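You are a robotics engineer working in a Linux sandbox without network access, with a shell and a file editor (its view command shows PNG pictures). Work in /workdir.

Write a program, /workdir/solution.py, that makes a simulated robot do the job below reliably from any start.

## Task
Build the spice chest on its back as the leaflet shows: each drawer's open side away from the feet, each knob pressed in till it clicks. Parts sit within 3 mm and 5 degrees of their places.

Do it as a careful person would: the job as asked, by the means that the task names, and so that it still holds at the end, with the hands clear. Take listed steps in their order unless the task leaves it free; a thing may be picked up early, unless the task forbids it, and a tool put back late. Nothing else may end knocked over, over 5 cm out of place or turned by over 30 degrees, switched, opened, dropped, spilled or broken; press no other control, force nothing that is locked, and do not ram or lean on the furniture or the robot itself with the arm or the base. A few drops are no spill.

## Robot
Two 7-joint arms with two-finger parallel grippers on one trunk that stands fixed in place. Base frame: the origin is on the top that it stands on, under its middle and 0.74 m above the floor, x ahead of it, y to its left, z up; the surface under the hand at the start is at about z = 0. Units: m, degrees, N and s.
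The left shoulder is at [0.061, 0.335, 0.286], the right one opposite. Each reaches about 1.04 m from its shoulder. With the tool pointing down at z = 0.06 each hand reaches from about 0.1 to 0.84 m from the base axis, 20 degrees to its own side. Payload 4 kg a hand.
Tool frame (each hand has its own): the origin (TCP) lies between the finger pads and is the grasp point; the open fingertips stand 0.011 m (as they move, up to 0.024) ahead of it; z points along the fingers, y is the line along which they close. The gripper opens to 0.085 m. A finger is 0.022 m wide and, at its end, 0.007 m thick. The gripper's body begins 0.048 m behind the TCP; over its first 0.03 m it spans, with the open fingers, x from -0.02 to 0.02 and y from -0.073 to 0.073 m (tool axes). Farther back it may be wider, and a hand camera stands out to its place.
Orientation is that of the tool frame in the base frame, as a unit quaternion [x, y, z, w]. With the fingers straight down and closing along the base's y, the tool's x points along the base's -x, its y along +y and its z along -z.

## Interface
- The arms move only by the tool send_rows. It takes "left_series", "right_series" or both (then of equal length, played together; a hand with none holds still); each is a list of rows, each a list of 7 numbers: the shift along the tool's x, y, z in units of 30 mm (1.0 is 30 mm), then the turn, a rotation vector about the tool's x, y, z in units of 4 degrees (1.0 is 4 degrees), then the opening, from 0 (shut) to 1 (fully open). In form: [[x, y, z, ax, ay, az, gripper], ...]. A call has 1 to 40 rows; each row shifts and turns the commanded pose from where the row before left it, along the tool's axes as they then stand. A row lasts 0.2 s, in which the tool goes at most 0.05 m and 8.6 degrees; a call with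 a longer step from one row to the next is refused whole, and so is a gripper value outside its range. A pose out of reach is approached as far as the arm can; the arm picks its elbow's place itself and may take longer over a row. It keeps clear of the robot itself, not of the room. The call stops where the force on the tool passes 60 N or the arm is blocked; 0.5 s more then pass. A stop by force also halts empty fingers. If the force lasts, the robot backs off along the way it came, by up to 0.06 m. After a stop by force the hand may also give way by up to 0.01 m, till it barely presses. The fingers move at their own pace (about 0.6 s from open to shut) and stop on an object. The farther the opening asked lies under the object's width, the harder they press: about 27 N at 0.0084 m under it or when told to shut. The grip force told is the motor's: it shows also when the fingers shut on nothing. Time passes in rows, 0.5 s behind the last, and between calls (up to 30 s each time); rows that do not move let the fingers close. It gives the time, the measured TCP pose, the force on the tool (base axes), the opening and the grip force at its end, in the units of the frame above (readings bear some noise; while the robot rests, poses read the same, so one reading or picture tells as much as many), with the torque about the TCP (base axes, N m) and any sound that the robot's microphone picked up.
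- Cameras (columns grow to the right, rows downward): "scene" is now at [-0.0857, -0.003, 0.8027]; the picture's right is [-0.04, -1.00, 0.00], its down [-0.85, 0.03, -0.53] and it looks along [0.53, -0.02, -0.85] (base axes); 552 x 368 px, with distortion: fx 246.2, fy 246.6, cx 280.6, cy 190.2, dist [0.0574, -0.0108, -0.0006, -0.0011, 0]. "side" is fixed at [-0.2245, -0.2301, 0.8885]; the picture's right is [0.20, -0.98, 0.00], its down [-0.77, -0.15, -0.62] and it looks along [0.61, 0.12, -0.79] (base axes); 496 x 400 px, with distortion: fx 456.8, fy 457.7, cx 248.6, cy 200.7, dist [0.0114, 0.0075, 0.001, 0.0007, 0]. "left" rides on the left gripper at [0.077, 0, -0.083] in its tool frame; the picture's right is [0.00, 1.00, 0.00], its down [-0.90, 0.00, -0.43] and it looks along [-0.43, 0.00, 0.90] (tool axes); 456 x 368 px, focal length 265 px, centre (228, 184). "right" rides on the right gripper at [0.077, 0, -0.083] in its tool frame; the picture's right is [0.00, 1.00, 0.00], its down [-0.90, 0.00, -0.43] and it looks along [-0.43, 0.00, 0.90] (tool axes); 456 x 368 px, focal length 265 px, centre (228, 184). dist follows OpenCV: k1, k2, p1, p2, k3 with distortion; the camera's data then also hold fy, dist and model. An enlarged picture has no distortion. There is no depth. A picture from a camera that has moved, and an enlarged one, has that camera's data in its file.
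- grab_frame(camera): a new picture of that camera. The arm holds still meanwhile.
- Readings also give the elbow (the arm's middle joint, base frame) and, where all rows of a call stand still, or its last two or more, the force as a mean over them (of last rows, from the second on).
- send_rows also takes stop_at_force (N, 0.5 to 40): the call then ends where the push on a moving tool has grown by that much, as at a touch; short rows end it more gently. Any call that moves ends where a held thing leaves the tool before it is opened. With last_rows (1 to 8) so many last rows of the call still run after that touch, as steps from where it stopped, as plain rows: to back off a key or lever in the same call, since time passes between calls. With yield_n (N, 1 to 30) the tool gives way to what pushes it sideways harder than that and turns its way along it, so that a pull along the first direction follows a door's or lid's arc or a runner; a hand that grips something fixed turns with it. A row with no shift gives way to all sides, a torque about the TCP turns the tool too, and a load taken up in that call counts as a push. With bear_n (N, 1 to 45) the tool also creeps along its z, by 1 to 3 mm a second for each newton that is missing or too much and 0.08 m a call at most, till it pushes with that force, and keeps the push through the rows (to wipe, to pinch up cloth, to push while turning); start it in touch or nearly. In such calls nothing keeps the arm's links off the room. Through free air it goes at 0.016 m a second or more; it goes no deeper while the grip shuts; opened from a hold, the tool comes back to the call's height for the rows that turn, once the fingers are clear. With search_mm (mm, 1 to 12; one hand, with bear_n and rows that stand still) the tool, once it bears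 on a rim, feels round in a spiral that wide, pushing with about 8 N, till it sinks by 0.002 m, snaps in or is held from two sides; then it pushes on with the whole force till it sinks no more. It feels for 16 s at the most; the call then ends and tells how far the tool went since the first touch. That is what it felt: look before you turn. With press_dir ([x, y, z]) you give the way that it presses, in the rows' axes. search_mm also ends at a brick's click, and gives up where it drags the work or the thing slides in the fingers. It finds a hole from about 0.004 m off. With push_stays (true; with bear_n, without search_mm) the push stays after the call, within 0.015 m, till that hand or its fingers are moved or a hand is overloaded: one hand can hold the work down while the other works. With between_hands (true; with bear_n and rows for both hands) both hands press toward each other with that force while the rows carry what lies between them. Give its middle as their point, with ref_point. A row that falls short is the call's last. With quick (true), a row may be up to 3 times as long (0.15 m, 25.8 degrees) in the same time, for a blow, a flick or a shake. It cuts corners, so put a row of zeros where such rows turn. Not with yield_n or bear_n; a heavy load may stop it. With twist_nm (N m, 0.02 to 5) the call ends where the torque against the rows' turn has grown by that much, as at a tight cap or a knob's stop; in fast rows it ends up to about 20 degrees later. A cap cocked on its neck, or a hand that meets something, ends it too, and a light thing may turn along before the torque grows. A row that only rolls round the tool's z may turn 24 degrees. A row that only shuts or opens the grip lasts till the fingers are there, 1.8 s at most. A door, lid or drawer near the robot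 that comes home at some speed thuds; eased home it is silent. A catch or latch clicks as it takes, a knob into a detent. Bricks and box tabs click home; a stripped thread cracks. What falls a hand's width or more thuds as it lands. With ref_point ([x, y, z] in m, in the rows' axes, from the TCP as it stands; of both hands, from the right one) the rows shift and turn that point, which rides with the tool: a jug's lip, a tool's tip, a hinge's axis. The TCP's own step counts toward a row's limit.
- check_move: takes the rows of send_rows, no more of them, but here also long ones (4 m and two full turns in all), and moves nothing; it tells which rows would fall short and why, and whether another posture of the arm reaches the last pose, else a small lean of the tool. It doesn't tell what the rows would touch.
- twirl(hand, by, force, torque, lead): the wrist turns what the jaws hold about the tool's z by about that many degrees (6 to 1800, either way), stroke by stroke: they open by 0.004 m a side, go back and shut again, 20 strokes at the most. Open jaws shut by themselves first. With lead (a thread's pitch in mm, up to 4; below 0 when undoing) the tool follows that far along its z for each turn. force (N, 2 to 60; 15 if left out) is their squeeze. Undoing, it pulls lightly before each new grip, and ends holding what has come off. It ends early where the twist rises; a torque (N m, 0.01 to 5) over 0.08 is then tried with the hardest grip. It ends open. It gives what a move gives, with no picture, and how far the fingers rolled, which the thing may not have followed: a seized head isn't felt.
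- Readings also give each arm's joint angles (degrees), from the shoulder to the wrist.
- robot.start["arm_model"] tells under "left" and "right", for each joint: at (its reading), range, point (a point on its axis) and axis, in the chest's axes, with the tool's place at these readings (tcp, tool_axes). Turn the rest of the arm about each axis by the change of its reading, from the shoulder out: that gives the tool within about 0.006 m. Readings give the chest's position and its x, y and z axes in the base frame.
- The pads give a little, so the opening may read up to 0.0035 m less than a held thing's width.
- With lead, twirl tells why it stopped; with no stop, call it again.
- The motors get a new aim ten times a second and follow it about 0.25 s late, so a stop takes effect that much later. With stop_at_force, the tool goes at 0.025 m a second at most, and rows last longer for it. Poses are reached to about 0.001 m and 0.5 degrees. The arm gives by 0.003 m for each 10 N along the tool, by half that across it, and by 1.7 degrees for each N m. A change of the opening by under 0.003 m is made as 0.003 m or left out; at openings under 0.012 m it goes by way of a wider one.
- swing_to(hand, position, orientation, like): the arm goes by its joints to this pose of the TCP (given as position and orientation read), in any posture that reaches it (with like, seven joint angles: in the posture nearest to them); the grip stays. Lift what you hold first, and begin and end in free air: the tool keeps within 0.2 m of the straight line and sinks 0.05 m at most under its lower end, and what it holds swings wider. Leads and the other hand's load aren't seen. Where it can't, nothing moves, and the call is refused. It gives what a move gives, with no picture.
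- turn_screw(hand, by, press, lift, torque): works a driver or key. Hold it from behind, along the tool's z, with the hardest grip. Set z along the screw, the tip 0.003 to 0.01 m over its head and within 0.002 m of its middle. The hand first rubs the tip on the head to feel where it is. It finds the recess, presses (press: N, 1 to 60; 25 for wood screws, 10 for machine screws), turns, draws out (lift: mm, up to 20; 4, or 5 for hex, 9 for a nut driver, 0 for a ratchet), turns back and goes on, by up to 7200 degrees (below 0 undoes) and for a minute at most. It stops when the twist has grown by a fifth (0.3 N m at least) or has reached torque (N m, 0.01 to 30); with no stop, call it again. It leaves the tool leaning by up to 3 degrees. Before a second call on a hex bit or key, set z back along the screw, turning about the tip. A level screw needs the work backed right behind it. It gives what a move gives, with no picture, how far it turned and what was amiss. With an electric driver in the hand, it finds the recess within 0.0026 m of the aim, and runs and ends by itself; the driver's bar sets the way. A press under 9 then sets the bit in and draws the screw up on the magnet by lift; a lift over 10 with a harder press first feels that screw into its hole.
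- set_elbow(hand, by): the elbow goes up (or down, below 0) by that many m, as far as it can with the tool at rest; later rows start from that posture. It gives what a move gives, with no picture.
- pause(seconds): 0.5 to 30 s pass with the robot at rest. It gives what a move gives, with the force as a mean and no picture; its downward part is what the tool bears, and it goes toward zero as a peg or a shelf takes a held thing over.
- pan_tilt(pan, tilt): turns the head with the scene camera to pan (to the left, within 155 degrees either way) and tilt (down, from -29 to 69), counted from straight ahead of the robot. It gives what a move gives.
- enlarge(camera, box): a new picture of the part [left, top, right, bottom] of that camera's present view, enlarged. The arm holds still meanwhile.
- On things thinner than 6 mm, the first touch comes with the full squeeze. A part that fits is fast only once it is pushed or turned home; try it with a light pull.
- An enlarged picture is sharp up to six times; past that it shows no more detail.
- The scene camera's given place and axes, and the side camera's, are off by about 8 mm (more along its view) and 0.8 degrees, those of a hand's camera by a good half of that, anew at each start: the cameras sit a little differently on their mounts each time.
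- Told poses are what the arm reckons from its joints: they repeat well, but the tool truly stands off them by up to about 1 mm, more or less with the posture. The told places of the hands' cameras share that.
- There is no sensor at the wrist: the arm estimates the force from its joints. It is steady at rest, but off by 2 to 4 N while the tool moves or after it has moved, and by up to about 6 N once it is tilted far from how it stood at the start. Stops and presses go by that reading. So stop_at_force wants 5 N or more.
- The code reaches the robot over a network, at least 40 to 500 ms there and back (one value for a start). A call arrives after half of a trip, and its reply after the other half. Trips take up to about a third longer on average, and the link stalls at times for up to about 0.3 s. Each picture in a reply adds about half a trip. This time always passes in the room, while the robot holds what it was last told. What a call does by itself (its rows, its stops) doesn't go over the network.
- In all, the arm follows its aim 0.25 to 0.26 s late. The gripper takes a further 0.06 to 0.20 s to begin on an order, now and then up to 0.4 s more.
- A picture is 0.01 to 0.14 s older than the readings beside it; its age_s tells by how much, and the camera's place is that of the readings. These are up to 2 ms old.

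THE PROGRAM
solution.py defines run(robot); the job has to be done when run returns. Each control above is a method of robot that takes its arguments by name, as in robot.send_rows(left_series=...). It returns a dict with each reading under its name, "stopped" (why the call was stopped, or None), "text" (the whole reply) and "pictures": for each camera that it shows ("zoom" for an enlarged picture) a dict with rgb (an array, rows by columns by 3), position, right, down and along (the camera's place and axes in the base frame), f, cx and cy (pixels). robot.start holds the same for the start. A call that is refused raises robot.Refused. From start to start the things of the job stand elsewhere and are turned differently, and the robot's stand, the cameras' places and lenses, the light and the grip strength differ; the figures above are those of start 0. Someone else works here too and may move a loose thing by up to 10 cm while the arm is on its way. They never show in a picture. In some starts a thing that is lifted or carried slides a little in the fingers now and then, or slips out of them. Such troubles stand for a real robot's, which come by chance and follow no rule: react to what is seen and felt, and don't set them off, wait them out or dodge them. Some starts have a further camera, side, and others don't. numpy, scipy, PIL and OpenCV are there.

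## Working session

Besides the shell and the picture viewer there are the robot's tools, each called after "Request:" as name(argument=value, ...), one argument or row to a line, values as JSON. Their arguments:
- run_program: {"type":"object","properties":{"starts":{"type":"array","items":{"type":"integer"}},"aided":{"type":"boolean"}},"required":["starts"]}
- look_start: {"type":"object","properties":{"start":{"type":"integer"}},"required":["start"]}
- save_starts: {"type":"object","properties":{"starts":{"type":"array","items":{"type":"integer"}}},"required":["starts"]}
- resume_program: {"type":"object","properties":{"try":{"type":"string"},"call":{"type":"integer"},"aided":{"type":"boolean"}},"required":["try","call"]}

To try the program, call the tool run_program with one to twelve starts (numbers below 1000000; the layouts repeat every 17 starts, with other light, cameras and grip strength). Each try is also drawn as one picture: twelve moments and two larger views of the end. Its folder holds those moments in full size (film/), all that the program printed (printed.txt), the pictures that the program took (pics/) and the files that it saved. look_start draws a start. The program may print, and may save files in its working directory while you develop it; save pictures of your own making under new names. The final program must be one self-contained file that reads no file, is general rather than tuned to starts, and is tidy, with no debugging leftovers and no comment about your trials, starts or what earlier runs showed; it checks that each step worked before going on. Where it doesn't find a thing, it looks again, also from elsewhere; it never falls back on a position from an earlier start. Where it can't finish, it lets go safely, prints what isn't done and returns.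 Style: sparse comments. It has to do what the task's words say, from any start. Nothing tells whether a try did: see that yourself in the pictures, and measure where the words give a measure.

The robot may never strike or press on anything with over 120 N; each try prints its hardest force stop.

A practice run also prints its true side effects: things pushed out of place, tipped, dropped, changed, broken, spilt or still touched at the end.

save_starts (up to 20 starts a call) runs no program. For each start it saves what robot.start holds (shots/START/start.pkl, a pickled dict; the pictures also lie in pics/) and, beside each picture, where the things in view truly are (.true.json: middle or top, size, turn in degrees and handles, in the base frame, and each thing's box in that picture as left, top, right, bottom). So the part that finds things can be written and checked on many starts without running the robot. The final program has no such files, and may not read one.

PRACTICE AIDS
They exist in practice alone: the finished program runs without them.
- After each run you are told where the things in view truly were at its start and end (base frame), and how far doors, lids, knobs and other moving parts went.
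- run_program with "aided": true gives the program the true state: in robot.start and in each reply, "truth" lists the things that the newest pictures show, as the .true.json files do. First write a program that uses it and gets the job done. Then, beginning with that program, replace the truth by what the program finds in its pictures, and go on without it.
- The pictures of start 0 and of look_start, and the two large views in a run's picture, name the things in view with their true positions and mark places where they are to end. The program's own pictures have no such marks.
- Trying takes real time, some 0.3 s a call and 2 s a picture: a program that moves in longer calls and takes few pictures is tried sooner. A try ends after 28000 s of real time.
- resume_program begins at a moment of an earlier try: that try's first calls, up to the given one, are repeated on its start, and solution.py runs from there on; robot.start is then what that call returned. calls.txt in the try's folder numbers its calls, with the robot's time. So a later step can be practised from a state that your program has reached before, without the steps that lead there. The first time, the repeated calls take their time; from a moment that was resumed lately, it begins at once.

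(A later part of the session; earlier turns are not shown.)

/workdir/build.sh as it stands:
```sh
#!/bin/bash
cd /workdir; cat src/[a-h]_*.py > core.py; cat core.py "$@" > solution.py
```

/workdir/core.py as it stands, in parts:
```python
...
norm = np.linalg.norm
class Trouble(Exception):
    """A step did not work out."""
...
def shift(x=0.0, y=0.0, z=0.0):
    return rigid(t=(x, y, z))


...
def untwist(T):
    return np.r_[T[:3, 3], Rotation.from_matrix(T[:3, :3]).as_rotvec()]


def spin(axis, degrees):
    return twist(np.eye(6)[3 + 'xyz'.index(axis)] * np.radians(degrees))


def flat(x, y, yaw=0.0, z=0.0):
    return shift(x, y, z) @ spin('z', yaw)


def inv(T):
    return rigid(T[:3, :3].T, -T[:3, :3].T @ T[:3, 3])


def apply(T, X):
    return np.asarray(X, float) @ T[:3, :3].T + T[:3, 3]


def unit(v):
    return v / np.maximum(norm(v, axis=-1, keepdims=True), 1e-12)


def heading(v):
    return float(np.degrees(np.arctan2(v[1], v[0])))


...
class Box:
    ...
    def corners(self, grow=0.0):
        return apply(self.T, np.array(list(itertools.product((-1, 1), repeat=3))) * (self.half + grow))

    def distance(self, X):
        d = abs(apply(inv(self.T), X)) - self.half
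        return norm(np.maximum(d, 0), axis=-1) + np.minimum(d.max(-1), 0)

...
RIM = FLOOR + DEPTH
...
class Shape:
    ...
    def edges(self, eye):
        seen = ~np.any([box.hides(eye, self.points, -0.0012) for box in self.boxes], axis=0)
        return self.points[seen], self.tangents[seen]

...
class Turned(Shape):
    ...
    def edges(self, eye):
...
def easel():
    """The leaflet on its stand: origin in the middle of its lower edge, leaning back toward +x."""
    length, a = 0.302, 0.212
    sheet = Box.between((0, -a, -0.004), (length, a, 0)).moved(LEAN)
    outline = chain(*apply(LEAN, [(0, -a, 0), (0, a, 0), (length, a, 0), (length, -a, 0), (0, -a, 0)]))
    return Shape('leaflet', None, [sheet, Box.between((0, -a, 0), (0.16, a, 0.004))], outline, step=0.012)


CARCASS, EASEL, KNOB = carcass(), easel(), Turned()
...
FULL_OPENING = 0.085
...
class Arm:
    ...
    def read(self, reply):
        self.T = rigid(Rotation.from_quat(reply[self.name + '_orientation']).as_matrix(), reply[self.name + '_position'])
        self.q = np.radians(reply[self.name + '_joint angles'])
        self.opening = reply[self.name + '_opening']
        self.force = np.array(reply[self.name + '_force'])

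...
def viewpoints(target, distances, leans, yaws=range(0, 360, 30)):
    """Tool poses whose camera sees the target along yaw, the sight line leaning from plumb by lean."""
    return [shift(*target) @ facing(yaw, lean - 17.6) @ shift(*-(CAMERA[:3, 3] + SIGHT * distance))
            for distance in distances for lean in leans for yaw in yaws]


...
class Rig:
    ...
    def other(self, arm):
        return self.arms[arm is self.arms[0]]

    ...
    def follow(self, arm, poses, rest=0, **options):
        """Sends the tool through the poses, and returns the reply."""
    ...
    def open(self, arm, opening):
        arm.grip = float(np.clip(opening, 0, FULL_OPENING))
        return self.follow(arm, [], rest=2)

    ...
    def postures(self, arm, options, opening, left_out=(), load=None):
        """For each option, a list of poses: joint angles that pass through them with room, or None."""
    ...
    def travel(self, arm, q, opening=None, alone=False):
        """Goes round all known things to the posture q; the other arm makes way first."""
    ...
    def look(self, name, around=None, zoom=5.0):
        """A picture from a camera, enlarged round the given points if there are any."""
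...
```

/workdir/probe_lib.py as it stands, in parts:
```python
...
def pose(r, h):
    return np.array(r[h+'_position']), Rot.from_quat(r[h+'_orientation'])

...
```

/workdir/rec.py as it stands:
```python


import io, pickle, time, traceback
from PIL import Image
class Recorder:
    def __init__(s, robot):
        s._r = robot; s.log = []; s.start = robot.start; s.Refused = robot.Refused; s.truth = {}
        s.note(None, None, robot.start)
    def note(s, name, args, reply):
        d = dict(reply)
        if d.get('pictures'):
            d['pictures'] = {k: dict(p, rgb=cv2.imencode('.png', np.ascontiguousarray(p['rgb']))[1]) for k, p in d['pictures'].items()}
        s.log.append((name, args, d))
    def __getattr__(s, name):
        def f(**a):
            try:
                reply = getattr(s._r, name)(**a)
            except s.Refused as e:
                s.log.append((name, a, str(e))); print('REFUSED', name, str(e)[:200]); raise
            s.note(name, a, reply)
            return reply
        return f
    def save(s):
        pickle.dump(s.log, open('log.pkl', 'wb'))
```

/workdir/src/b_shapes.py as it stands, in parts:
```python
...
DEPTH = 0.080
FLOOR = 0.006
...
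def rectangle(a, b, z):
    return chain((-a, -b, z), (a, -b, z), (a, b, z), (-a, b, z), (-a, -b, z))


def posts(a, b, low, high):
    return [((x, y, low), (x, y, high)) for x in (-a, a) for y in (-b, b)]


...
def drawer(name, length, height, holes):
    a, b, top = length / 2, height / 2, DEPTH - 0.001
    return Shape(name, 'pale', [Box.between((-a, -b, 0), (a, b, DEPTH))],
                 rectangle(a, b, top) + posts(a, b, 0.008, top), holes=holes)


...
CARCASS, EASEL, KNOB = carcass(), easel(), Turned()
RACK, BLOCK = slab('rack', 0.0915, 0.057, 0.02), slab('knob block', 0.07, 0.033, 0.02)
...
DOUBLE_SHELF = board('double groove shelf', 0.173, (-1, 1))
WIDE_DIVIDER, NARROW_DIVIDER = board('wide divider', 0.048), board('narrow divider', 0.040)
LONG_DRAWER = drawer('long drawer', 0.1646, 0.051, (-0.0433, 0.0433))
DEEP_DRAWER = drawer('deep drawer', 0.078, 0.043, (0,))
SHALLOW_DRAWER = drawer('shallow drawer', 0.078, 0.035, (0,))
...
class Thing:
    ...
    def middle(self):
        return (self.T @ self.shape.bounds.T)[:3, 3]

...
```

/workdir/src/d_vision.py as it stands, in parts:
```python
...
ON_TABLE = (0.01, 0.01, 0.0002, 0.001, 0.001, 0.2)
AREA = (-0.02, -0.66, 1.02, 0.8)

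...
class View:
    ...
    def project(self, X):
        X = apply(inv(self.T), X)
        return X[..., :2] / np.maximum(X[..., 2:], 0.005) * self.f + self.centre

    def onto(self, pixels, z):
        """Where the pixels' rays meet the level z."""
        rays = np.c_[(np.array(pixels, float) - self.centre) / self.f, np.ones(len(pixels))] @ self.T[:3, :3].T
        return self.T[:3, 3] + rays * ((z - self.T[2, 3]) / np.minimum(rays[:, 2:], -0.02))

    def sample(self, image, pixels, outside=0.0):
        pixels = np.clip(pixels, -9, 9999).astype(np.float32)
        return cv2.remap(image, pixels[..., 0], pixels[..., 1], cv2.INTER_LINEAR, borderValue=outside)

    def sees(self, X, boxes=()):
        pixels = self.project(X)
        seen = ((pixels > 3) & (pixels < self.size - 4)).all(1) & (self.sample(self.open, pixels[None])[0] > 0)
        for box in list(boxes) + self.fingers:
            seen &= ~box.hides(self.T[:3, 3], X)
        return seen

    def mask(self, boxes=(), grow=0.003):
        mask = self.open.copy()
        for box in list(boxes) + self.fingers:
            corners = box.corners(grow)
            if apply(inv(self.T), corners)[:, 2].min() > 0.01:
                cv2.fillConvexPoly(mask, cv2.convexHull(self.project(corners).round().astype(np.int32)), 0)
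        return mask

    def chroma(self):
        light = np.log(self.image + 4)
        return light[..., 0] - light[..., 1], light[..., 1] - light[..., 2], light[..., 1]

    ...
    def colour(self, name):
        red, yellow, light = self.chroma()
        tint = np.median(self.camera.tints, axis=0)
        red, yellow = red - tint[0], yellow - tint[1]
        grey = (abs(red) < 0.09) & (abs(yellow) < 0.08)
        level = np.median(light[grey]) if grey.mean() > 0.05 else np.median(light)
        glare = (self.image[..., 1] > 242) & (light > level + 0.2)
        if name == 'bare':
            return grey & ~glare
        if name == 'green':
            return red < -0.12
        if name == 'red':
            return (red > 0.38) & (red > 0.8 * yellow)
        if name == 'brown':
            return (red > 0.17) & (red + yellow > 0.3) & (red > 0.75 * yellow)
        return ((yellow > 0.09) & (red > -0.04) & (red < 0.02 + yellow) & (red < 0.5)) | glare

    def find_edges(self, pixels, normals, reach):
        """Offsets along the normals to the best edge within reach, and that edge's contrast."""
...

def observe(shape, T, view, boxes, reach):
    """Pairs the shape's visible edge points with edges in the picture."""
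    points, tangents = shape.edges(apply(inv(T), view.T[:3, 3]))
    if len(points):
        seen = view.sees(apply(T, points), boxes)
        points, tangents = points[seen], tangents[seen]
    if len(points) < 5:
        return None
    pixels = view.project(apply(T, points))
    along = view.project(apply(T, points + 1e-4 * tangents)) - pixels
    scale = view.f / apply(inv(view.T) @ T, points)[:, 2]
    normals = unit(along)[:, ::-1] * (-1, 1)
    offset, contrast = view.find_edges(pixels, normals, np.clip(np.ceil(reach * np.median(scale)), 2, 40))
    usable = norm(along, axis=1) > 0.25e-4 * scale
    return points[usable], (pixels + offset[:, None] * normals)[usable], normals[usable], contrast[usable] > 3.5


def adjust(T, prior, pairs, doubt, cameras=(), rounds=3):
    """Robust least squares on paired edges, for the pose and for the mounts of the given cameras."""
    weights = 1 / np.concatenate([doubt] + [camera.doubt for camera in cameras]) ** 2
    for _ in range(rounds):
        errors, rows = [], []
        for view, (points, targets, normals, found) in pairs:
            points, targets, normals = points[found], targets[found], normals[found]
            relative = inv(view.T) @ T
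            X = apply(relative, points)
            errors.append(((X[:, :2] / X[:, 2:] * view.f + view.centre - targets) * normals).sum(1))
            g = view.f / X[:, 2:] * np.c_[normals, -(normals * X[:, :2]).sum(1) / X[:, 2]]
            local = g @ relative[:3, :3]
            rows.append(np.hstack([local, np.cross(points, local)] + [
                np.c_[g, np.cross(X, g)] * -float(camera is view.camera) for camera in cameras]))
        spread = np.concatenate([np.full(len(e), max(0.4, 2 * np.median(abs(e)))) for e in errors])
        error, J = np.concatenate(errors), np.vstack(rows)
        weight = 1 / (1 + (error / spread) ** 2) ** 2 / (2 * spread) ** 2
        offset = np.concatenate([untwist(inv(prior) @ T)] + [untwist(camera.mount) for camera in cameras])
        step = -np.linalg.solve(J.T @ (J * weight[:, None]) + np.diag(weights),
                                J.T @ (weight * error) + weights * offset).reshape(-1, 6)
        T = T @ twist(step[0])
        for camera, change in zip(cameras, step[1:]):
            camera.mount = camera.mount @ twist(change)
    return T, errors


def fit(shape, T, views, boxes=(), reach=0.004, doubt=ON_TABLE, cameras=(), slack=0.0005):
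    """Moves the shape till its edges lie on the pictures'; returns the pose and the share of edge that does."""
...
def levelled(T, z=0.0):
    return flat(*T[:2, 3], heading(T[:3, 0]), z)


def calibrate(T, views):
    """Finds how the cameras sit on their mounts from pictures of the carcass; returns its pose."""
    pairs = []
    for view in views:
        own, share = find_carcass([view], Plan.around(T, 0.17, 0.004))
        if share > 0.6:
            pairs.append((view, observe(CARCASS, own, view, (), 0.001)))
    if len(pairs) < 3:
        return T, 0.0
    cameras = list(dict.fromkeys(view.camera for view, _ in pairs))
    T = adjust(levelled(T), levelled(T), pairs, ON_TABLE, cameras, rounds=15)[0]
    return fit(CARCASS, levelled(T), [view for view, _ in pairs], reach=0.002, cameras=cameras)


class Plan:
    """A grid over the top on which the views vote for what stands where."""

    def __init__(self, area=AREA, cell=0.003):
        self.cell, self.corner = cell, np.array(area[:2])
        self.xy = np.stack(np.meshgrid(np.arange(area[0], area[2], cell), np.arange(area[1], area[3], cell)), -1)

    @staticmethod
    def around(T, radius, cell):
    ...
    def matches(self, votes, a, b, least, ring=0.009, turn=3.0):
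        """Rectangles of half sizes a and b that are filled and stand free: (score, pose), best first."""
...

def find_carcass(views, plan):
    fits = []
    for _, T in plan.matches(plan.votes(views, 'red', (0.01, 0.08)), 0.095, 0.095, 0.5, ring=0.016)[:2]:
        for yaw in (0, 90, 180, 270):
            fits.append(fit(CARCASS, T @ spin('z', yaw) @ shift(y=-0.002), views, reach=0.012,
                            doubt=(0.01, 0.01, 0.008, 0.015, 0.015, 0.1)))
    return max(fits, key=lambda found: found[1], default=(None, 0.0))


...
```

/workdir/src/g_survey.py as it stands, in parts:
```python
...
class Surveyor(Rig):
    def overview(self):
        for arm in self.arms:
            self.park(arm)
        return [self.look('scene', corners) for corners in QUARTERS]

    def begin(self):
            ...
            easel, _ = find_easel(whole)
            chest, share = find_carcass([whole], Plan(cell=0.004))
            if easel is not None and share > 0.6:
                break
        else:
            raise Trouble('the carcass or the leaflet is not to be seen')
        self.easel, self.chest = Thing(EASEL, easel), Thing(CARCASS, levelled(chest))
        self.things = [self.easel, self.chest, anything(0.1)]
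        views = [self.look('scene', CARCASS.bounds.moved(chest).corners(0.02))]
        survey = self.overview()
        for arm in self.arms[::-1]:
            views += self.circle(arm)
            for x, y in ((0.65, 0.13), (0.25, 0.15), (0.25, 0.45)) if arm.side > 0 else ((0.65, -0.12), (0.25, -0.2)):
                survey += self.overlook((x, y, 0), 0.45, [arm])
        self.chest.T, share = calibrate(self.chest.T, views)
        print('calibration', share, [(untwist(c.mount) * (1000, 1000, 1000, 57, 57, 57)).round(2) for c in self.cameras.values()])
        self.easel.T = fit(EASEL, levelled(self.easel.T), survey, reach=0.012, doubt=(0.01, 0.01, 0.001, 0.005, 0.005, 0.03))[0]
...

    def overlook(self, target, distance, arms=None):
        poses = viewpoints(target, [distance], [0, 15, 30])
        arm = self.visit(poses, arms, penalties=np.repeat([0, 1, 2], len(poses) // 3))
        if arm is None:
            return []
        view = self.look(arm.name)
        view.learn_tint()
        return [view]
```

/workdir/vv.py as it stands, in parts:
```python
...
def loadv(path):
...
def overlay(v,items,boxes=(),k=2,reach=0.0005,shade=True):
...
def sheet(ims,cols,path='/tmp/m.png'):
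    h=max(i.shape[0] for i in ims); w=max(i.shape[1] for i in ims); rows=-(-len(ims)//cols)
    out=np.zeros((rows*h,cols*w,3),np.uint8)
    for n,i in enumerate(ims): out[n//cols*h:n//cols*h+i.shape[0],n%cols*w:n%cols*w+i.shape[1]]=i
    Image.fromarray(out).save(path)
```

```bash
cd /workdir && python3 - <<'E'
s=open('src/d_vision.py').read()
old=s[s.index("def observe("):s.index("def adjust(")]
new='''def outline(shape, T, view, boxes):
    """The shape's visible edge points, their pixels, the edges' normals there, and pixels per metre."""
    points, tangents = shape.edges(apply(inv(T), view.T[:3, 3]))
    pixels = view.project(apply(T, points))
    along = view.project(apply(T, points + 1e-4 * tangents)) - pixels
    scale = view.f / norm(view.T[:3, 3] - apply(T, shape.bounds.T[:3, 3]))
    if len(points):
        usable = view.sees(apply(T, points), boxes) & (norm(along, axis=1) > 0.25e-4 * scale)
        if usable.sum() > 4:
            return points[usable], pixels[usable], unit(along[usable])[:, ::-1] * (-1, 1), scale


def observe(shape, T, view, boxes, reach):
    """Pairs the shape's visible edge points with edges in the picture."""
    seen = outline(shape, T, view, boxes)
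    if seen:
        points, pixels, normals, scale = seen
        offset, contrast = view.find_edges(pixels, normals, np.clip(np.ceil(reach * scale), 2, 40))
        return points, pixels + offset[:, None] * normals, normals, contrast > 3.5


def slide(shape, T, views, boxes=(), span=0.012, turn=4.0):
    """Tries shifts and turns in the shape's xy plane, and keeps the one with most contrast across its edges."""
    steps = np.linspace(-1, 1, 17)
    grid = np.array(list(itertools.product(steps * span, steps * span, steps[::2] * np.radians(turn))))
    score = -1e-4 * norm(grid[:, :2], axis=1)
    for view in views:
        seen = outline(shape, T, view, boxes)
        if seen:
            points, _, normals, scale = seen
            moved = points + np.c_[grid[:, :2], 0 * score][:, None] + grid[:, 2, None, None] * np.cross((0, 0, 1), points)
            pixels = view.project(apply(T, moved))
            a, b = (view.sample(view.image, pixels + side * max(1.2, scale * span / 10) * normals) for side in (-1, 1))
            score = score + np.sqrt(np.minimum(norm(a - b, axis=2), 50)).sum(1)
    x, y, angle = grid[score.argmax()]
    return T @ flat(x, y, np.degrees(angle))


'''
s=s.replace(old,new)
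old=s[s.index("def calibrate("):s.index("class Plan:")]
new='''def calibrate(T, views):
    """Finds how a hand camera sits on its mount from its pictures of the carcass, and the carcass's pose."""
    pairs = []
    for view in views:
        own, share = fit(CARCASS, slide(CARCASS, T, [view], span=0.024), [view], reach=0.005, doubt=UNCALIBRATED)
        if share > 0.8:
            pairs.append((view, observe(CARCASS, own, view, (), 0.001)))
    if len(pairs) < 3:
        return T, 0.0
    T = adjust(T, T, pairs, ON_TABLE, [views[0].camera], rounds=15)[0]
    return fit(CARCASS, levelled(T), [view for view, _ in pairs], reach=0.002, cameras=[views[0].camera])


'''
s=s.replace(old,new)
s=s.replace('''            fits.append(fit(CARCASS, T @ spin('z', yaw) @ shift(y=-0.002), views, reach=0.012,
                            doubt=(0.01, 0.01, 0.008, 0.015, 0.015, 0.1)))
''','''            fits.append(fit(CARCASS, slide(CARCASS, T @ spin('z', yaw), views), views, reach=0.005, doubt=UNCALIBRATED))
''')
s=s.replace("AREA = (","UNCALIBRATED = (0.01, 0.01, 0.008, 0.015, 0.015, 0.1)\nAREA = (")
open('src/d_vision.py','w').write(s)
s=open('src/g_survey.py').read()
old=s[s.index("        views = [self.look('scene', CARCASS"):s.index("    def overlook")]
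new='''        close = self.look('scene', CARCASS.bounds.moved(chest).corners(0.02))
        views = self.overview()
        for arm in self.arms[::-1]:
            views += self.circle(arm)
            for x, y in ((0.65, 0.13), (0.25, 0.15), (0.25, 0.45)) if arm.side > 0 else ((0.65, -0.12), (0.25, -0.2)):
                views += self.overlook((x, y, 0), 0.45, [arm])
        pair = close, observe(CARCASS, fit(CARCASS, chest, [close], doubt=UNCALIBRATED)[0], close, (), 0.001)
        adjust(self.chest.T, self.chest.T, [pair], FIXED, [close.camera], rounds=15)
        self.easel.T = fit(EASEL, levelled(easel), views, reach=0.012, doubt=(0.01, 0.01, 0.001, 0.005, 0.005, 0.03))[0]
        print('calibration', [(untwist(c.mount) * (1000, 1000, 1000, 57, 57, 57)).round(2) for c in self.cameras.values()])
        return views

    def circle(self, arm):
        """Calibrates the hand's camera on the carcass, with the hand turned and leant in several ways."""
        target = apply(self.chest.T, (0, 0, RIM))
        leans = np.repeat((-10, 20), 24)
        poses = viewpoints(target, [0.25], leans[::24], range(0, 360, 15))
        found = [(Q[0], lean) for Q, lean in zip(self.postures(arm, np.array(poses)[:, None], FULL_OPENING), leans)
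                 if Q is not None]
        views = []
        for spread in (2.4, 1.6):
            for i, roll in enumerate(np.linspace(-spread, spread, 4) * (1 if arm.q[6] < 0 else -1)):
                q, _ = min(found, key=lambda f: abs(f[0][6] - roll) + abs(f[0][2]) + 0.7 * (f[1] != leans[24 * (i % 2)]))
                self.travel(arm, q)
                self.follow(arm, [], rest=1)
                views.append(self.look(arm.name, CARCASS.bounds.moved(self.chest.T).corners(0.025)))
            T, share = calibrate(self.chest.T, views)
            print(arm.name, share, T[:3, 3], heading(T[:3, 0]))
            if share > 0.8:
                self.chest.T = levelled(T)
                return views
        raise Trouble(f'the {arm.name} camera does not make out the carcass')

'''
s=s.replace(old,new)
open('src/g_survey.py','w').write(s)
s=open('src/d_vision.py').read()
s=s.replace("AREA = (","FIXED = (1e-6,) * 6\nAREA = (")
open('src/d_vision.py','w').write(s)
E
./build.sh rec.py tail_collect.py; cat > t_cal.py <<'E'
from vv import *
np.set_printoptions(suppress=True,linewidth=150)
for run in sys.argv[1:]:
    d,c,V=loadv(run)
    for k in c.values(): k.mount=np.eye(4)
    T0,q=find_carcass([V[0]],Plan(cell=.004))
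    for n,W in (('right',V[6:10]),('left',V[12:16])):
        t=time.time(); T,q=calibrate(levelled(T0),W)
        print(run,n,round(q,2),T[:3,3].round(4),round(heading(T[:3,0]),2),(untwist(c[n].mount)*(1000,1000,1000,57,57,57)).round(2),round(time.time()-t,1))
        print('  per view',*[(untwist(inv(T)@fit(CARCASS,T,[v],reach=.002)[0])[[0,1,5]]*(1000,1000,57)).round(2) for v in W])
E
python3 t_cal.py runs/007_start0 runs/007_start2; python3 -c "
from vv import *
d,c,V=loadv('runs/007_start0')
sheet([v.rgb for v in V[10:12]+V[16:]],5)
"
```

```text
runs/007_start0 right 0.98 [0.4453 0.0354 0.0003] 83.81 [ 1.46 -1.11 -2.91 -0.01 -0.21 -0.22] 0.7
  per view [-0.02  0.15 -0.  ] [-0.1  -0.1  -0.01] [ 0.04 -0.07 -0.01] [ 0.08 -0.01  0.02]
runs/007_start0 left 0.98 [ 0.4446  0.0359 -0.    ] 84.24 [-2.94 -0.62 -0.33 -0.31  0.12 -0.2 ] 0.6
  per view [ 0.01 -0.09 -0.01] [-0.15 -0.01  0.01] [ 0.01  0.12 -0.01] [ 0.07 -0.02 -0.  ]
runs/007_start2 right 0.98 [0.2065 0.1609 0.    ] 7.08 [ 0.27  1.39  1.06 -0.36 -0.    0.03] 0.6
  per view [-0.05 -0.02 -0.  ] [-0.01 -0.08 -0.01] [0.21 0.02 0.01] [-0.05  0.11  0.01]
runs/007_start2 left 0.98 [ 0.2075  0.1605 -0.    ] 7.45 [ 1.1   2.27 -4.26 -0.35 -0.14 -0.19] 0.6
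  per view [ 0.02 -0.04  0.  ] [-0.09  0.08 -0.01] [ 0.14 -0.09  0.02] [-0.1   0.02 -0.  ]
```

View /tmp/m.png

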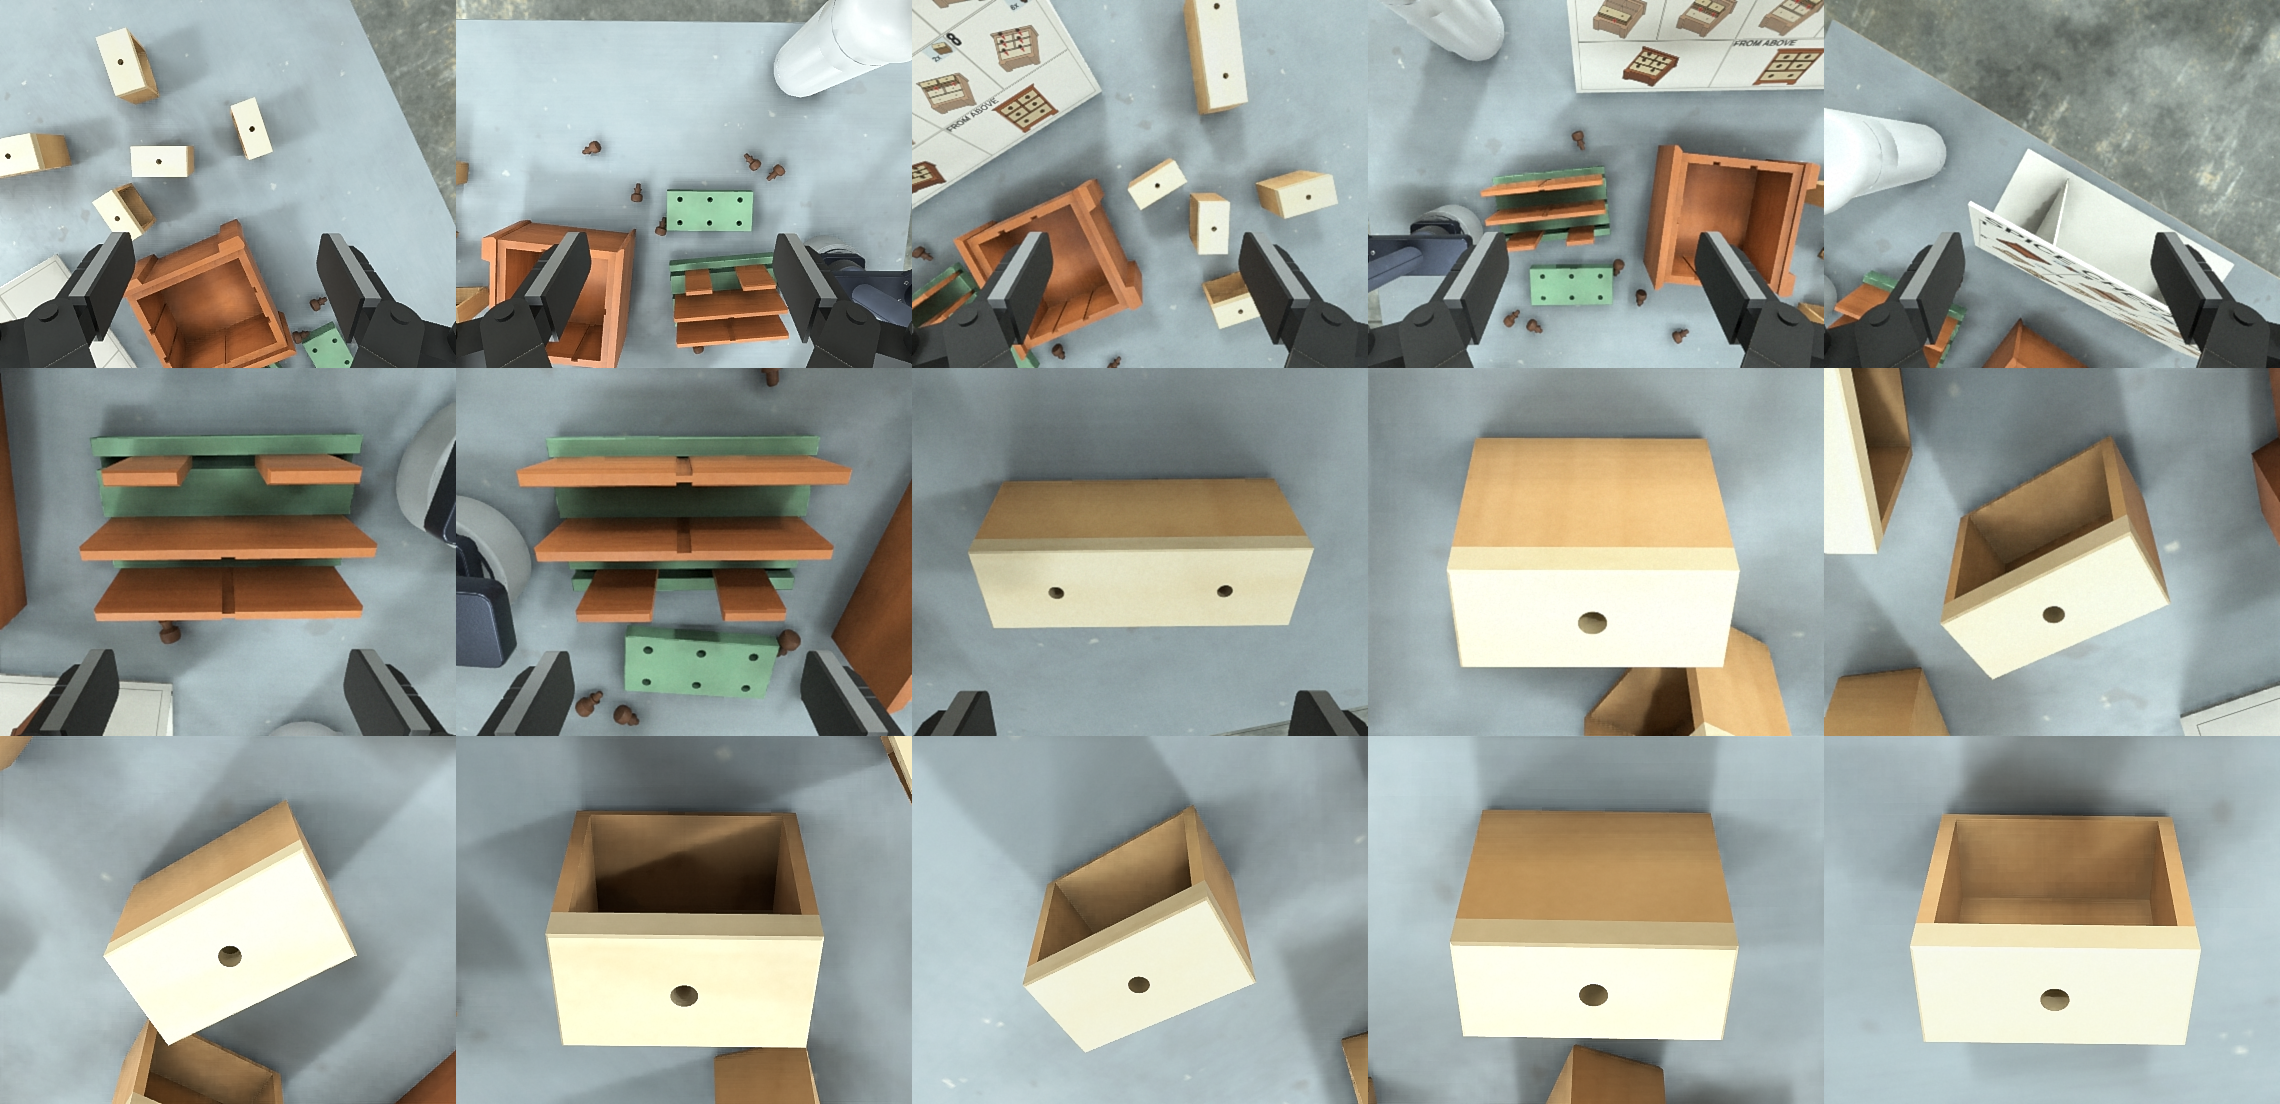

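```bash
cd /workdir && python3 - <<'E'
s=open('src/d_vision.py').read()
i=s.index("def find_carcass(")
open('src/d_vision.py','w').write(s[:i].rstrip()+'\n')
open('src/f_find.py','w').write('\n\n# ---------------------------------------------------------------- telling the parts\n\n'+s[i:]+'''

def settle(shape, T, views, boxes, span=0.008):
    return fit(shape, slide(shape, T, views, boxes, span), views, boxes, reach=0.003, slack=0.0008)


def apart(things, least):
    """The things, best first, without those that lie on a better one."""
    kept = []
    for thing in things:
        if all(other.shape.bounds.moved(other.T).distance(thing.middle) > least for other in kept):
            kept.append(thing)
    return kept


def find_drawers(views, boxes, plan):
    votes = plan.votes(views, 'pale', (0.045, 0.078), boxes)
    found = []
    for shapes, a, b in (([LONG_DRAWER], 0.082, 0.0255), ([DEEP_DRAWER, SHALLOW_DRAWER], 0.039, 0.02)):
        for _, T in plan.matches(votes, a, b, 0.55):
            found += [(shape, *settle(shape, T, views, boxes)) for shape in shapes]
    found.sort(key=lambda each: -each[2] - 0.1 * (each[0] is LONG_DRAWER))
    return apart([Thing(shape, T) for shape, T, share in found if share > 0.55], 0.01)


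def find_green(shape, views, boxes, plan):
    votes = plan.votes(views, 'green or red' if shape is RACK else 'green', (0.019,), boxes)
    for _, T in plan.matches(votes, *shape.half[:2], 0.6)[:1]:
        return Thing(shape, settle(shape, T, views, boxes, 0.012)[0])


def find_boards(rack, views, boxes):
    """Two of the rack's three slots hold a shelf, and the other one holds the dividers."""
    slots = [rack @ shift(0, y, FLOOR) for y in (-0.042, 0, 0.042)]
    shelves = [settle(DOUBLE_SHELF, T, views, boxes) for T in slots]
    order = np.argsort([share for _, share in shelves])
    found = [(DOUBLE_SHELF, *shelves[i]) for i in order[1:]]
    boxes = boxes + [DOUBLE_SHELF.bounds.moved(T) for _, T, _ in found]
    pairs = [[(shape, *settle(shape, slots[order[0]] @ shift(x), views, boxes))
              for shape, x in ((WIDE_DIVIDER, -aside), (NARROW_DIVIDER, aside))] for aside in (-0.045, 0.045)]
    found += max(pairs, key=lambda pair: pair[0][2] + pair[1][2])
    return [Thing(shape, T) for shape, T, _ in found], min(share for _, _, share in found)


def face_steps(thing, side, view, boxes, places, heights):
    """The steps in brightness at upright lines on one long face, or None if the view does not show it."""
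    eye = apply(inv(thing.T), view.T[:3, 3]) - (0, side * thing.shape.half[1], np.mean(heights))
    if side * unit(eye)[1] < 0.15 or abs(eye[0]) > 1.2 * abs(eye[1]) + 0.02:
        return None
    light, steps = view.chroma()[2], []
    for place in places:
        x, z = np.meshgrid(place + np.linspace(-0.003, 0.003, 13), np.linspace(*heights, 12))
        X = apply(thing.T, np.dstack([x, np.full(x.shape, side * thing.shape.half[1]), z]))
        rows = view.sees(X.reshape(-1, 3), boxes).reshape(x.shape).all(1)
        if rows.sum() < 5:
            return None
        profile = view.sample(light, view.project(X[rows]))
        steps.append(abs(np.median(profile[:, 5:] - profile[:, :-5], axis=0)).max())
    return steps


def grooved(shelf, side, view, boxes):
    steps = face_steps(shelf, side, view, boxes, (-0.0045, 0.0045), (0.05, 0.075))
    return steps and sum(steps) / 2


def hollow(drawer, side, view, boxes):
    a = drawer.shape.half[0] - 0.0065
    steps = face_steps(drawer, side, view, boxes, (-a, a), (0.025, 0.062))
    return steps and sum(steps) / 2


def lying(x, y, yaw):
    """A knob on the top, its peg pointing along yaw."""
    return flat(x, y, yaw, 0.0104) @ spin('y', -78)


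def find_knobs(views, boxes):
    found = []
    for view in views:
        count, labels, stats, centres = cv2.connectedComponentsWithStats(view.colour('brown') * view.mask(boxes))
        for label, spot in zip(range(1, count), view.onto(centres[1:], 0.01)):
            scale = view.f / apply(inv(view.T), spot)[2]
            if 2.2e-4 < stats[label, 4] / scale ** 2 < 7.5e-4 and (AREA[:2] < spot[:2]).all() and (spot[:2] < AREA[2:]).all():
                blob = (labels == label).astype(np.uint8)
                depth = cv2.distanceTransform(blob, cv2.DIST_L2, 5)
                head = np.argwhere(depth > 0.85 * depth.max()).mean(0)[::-1]
                pixels = np.argwhere(blob)[:, ::-1]
                far = norm(pixels - head, axis=1)
                head, tip = view.onto([head], 0.0104)[0], view.onto([pixels[far > 0.85 * far.max()].mean(0)], 0.005)[0]
                T, share = fit(KNOB, lying(*head[:2], heading(tip - head)), [view], boxes, 0.003, LYING)
                if share > 0.6:
                    found.append((share + min(scale, 3000) / 1e4, Thing(KNOB, T)))
    return apart([knob for _, knob in sorted(found, key=lambda each: -each[0])], 0.003)
''')
s=open('src/d_vision.py').read()
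s=s.replace('''        if name == 'green':
            return red < -0.12
        if name == 'red':
            return (red > 0.38) & (red > 0.8 * yellow)
''','''        if 'green' in name or 'red' in name:
            return ((red < -0.12) & ('green' in name)) | ((red > 0.38) & (red > 0.8 * yellow) & ('red' in name))
''')
s=s.replace("FIXED = (","LYING = (0.0003, 0.01, 0.01, 0.3, 0.06, 0.001)\nFIXED = (")
open('src/d_vision.py','w').write(s)
s=open('src/b_shapes.py').read()
s=s.replace("rectangle(a, b, top) + posts(a, b, 0.008, top), holes=holes)","rectangle(a, b, top) + rectangle(a, b, DEPTH - 0.012) + posts(a, b, 0.008, top), holes=holes)")
open('src/b_shapes.py','w').write(s)
E
./build.sh rec.py tail_collect.py; cat > t_det.py <<'E'
from vv import *
np.set_printoptions(suppress=True,linewidth=170)
def err(th,truth):
    key={'rack':'single','knob block':'single','knob':'turned'}.get(th.shape.name,th.shape.name[:6])
    c=[t for t in truth if t['name'].startswith(key) or (key=='double' and t['name'].startswith('single'))]
    t=min(c,key=lambda t:norm(th.middle[:2]-t['centre'][:2]))
    return t,f"{th.shape.name[:6]}{((th.middle[:2]-t['centre'][:2])*1000).round().astype(int)}"+('' if key=='turned' else f"{(heading(th.T[:3,0])-t['yaw']+90)%180-90:.0f}")
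for run in sys.argv[1:]:
    d,c,V=loadv(run); truth=d['truth']; t0=time.time()
    if '007' in run:
        for k in c.values(): k.mount=np.eye(4)
        T0,q=find_carcass([V[0]],Plan(cell=.004))
        for W in (V[6:10],V[12:16]): d['chest'],q=calibrate(levelled(T0),W)
        adjust(d['chest'],d['chest'],[(V[1],observe(CARCASS,fit(CARCASS,T0,[V[1]],doubt=UNCALIBRATED)[0],V[1],(),.001))],FIXED,[c['scene']],15)
    S=[v for v in V[2:] if v.tag=='survey']; things=[Thing(CARCASS,d['chest']),Thing(EASEL,d['easel'])]
    B=lambda *o:[b for t in things if t not in o for b in t.boxes()]
    plan=Plan(); D=find_drawers(S,B(),plan); things+=D
    rack=find_green(RACK,S,B(),plan)
    R=[v for v in V if v.tag=='rack']
    boards,q=find_boards(rack.T,R,B()); things+=boards+[rack]
    block=find_green(BLOCK,S,B(),plan); things+=[block]
    K=find_knobs(S,B()); things+=K
    print(run,round(time.time()-t0,1),'s',*[err(t,truth)[1] for t in D+[rack]+boards+K],'boards',round(q,2),'knobs',len(K))
    out=[]
    for b in boards[:2]:
        t=err(b,truth)[0]
        for side in (1,-1):
            true=t['name'].startswith('double') or side*np.cos(np.radians(heading(b.T[:3,0])-t['yaw']))>0
            out.append(('G' if true else 'plain',[round(float(x),2) for x in (grooved(b,side,v,B(b)) for v in R) if x is not None]))
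    print('   ',out); out=[]
    for b in D:
        t=err(b,truth)[0]
        for side in (1,-1):
            true=side*np.cos(np.radians(heading(b.T[:3,0])-t['yaw']))>0
            for v in V:
                if v.tag=='drawer' and norm(v.project(b.middle)-v.size/2)<120:
                    T,q=fit(b.shape,b.T,[v],B(b),.003); x=hollow(Thing(b.shape,T),side,v,B(b))
                    if x is not None: out.append(f"{'O' if true else 'c'}{x:.2f}({q:.2f})")
    print('   ',*out)
    ims=[overlay(v,[(t.shape,t.T) for t in things[1:]],k=1,reach=.001) for v in S[:4]+S[8:10]+S[14:]+R+[v for v in V if v.tag=='drawer'][:1]]
    sheet(ims,4,'/tmp/d_'+run.split('start')[1]+'.png')
E
python3 t_det.py runs/007_start0 runs/007_start2
```

```text
Traceback (most recent call last):
  File "/workdir/t_det.py", line 20, in <module>
    boards,q=find_boards(rack.T,R,B()); things+=boards+[rack]
                         ^^^^^^
AttributeError: 'NoneType' object has no attribute 'T'
```

```bash
cd /workdir && cat > /tmp/e.py <<'E'
import sys; sys.path.insert(0,'/workdir')
from vv import *
d,c,V=loadv('runs/007_start0')
for k in c.values(): k.mount=np.eye(4)
T0,q=find_carcass([V[0]],Plan(cell=.004))
for W in (V[6:10],V[12:16]): d['chest'],q=calibrate(levelled(T0),W)
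adjust(d['chest'],d['chest'],[(V[1],observe(CARCASS,fit(CARCASS,T0,[V[1]],doubt=UNCALIBRATED)[0],V[1],(),.001))],FIXED,[c['scene']],15)
S=[v for v in V[2:] if v.tag=='survey']; B=Thing(CARCASS,d['chest']).boxes()+Thing(EASEL,d['easel']).boxes()
p=Plan(); ims=[]
for col,h in (('green or red',(.019,)),('pale',(.045,.078)),('green',(.019,))):
    vo=p.votes(S,col,h,B); ims.append(np.dstack([((vo+1)*127).astype(np.uint8)]*3))
print([s for s,_ in p.matches(p.votes(S,'green or red',(.019,),B),.0915,.057,.3)], [k.tints for k in c.values()])
for v in (S[0],S[9],S[15]): ims.append((np.dstack([v.colour('red'),v.colour('green'),v.colour('pale')])*255).astype(np.uint8))
sheet(ims,3)
E
python3 /tmp/e.py
```

```text
[0.49008166790008545, 0.4198363423347473] [[array([-0.09592721, -0.01472575], dtype=float32), array([-0.09814405, -0.01524622], dtype=float32), array([-0.04732486,  0.05309144], dtype=float32)], [array([-0.09211375, -0.01947822], dtype=float32), array([-0.09250768, -0.01862375], dtype=float32)], [array([-0.08271354, -0.01219298], dtype=float32)]]
```

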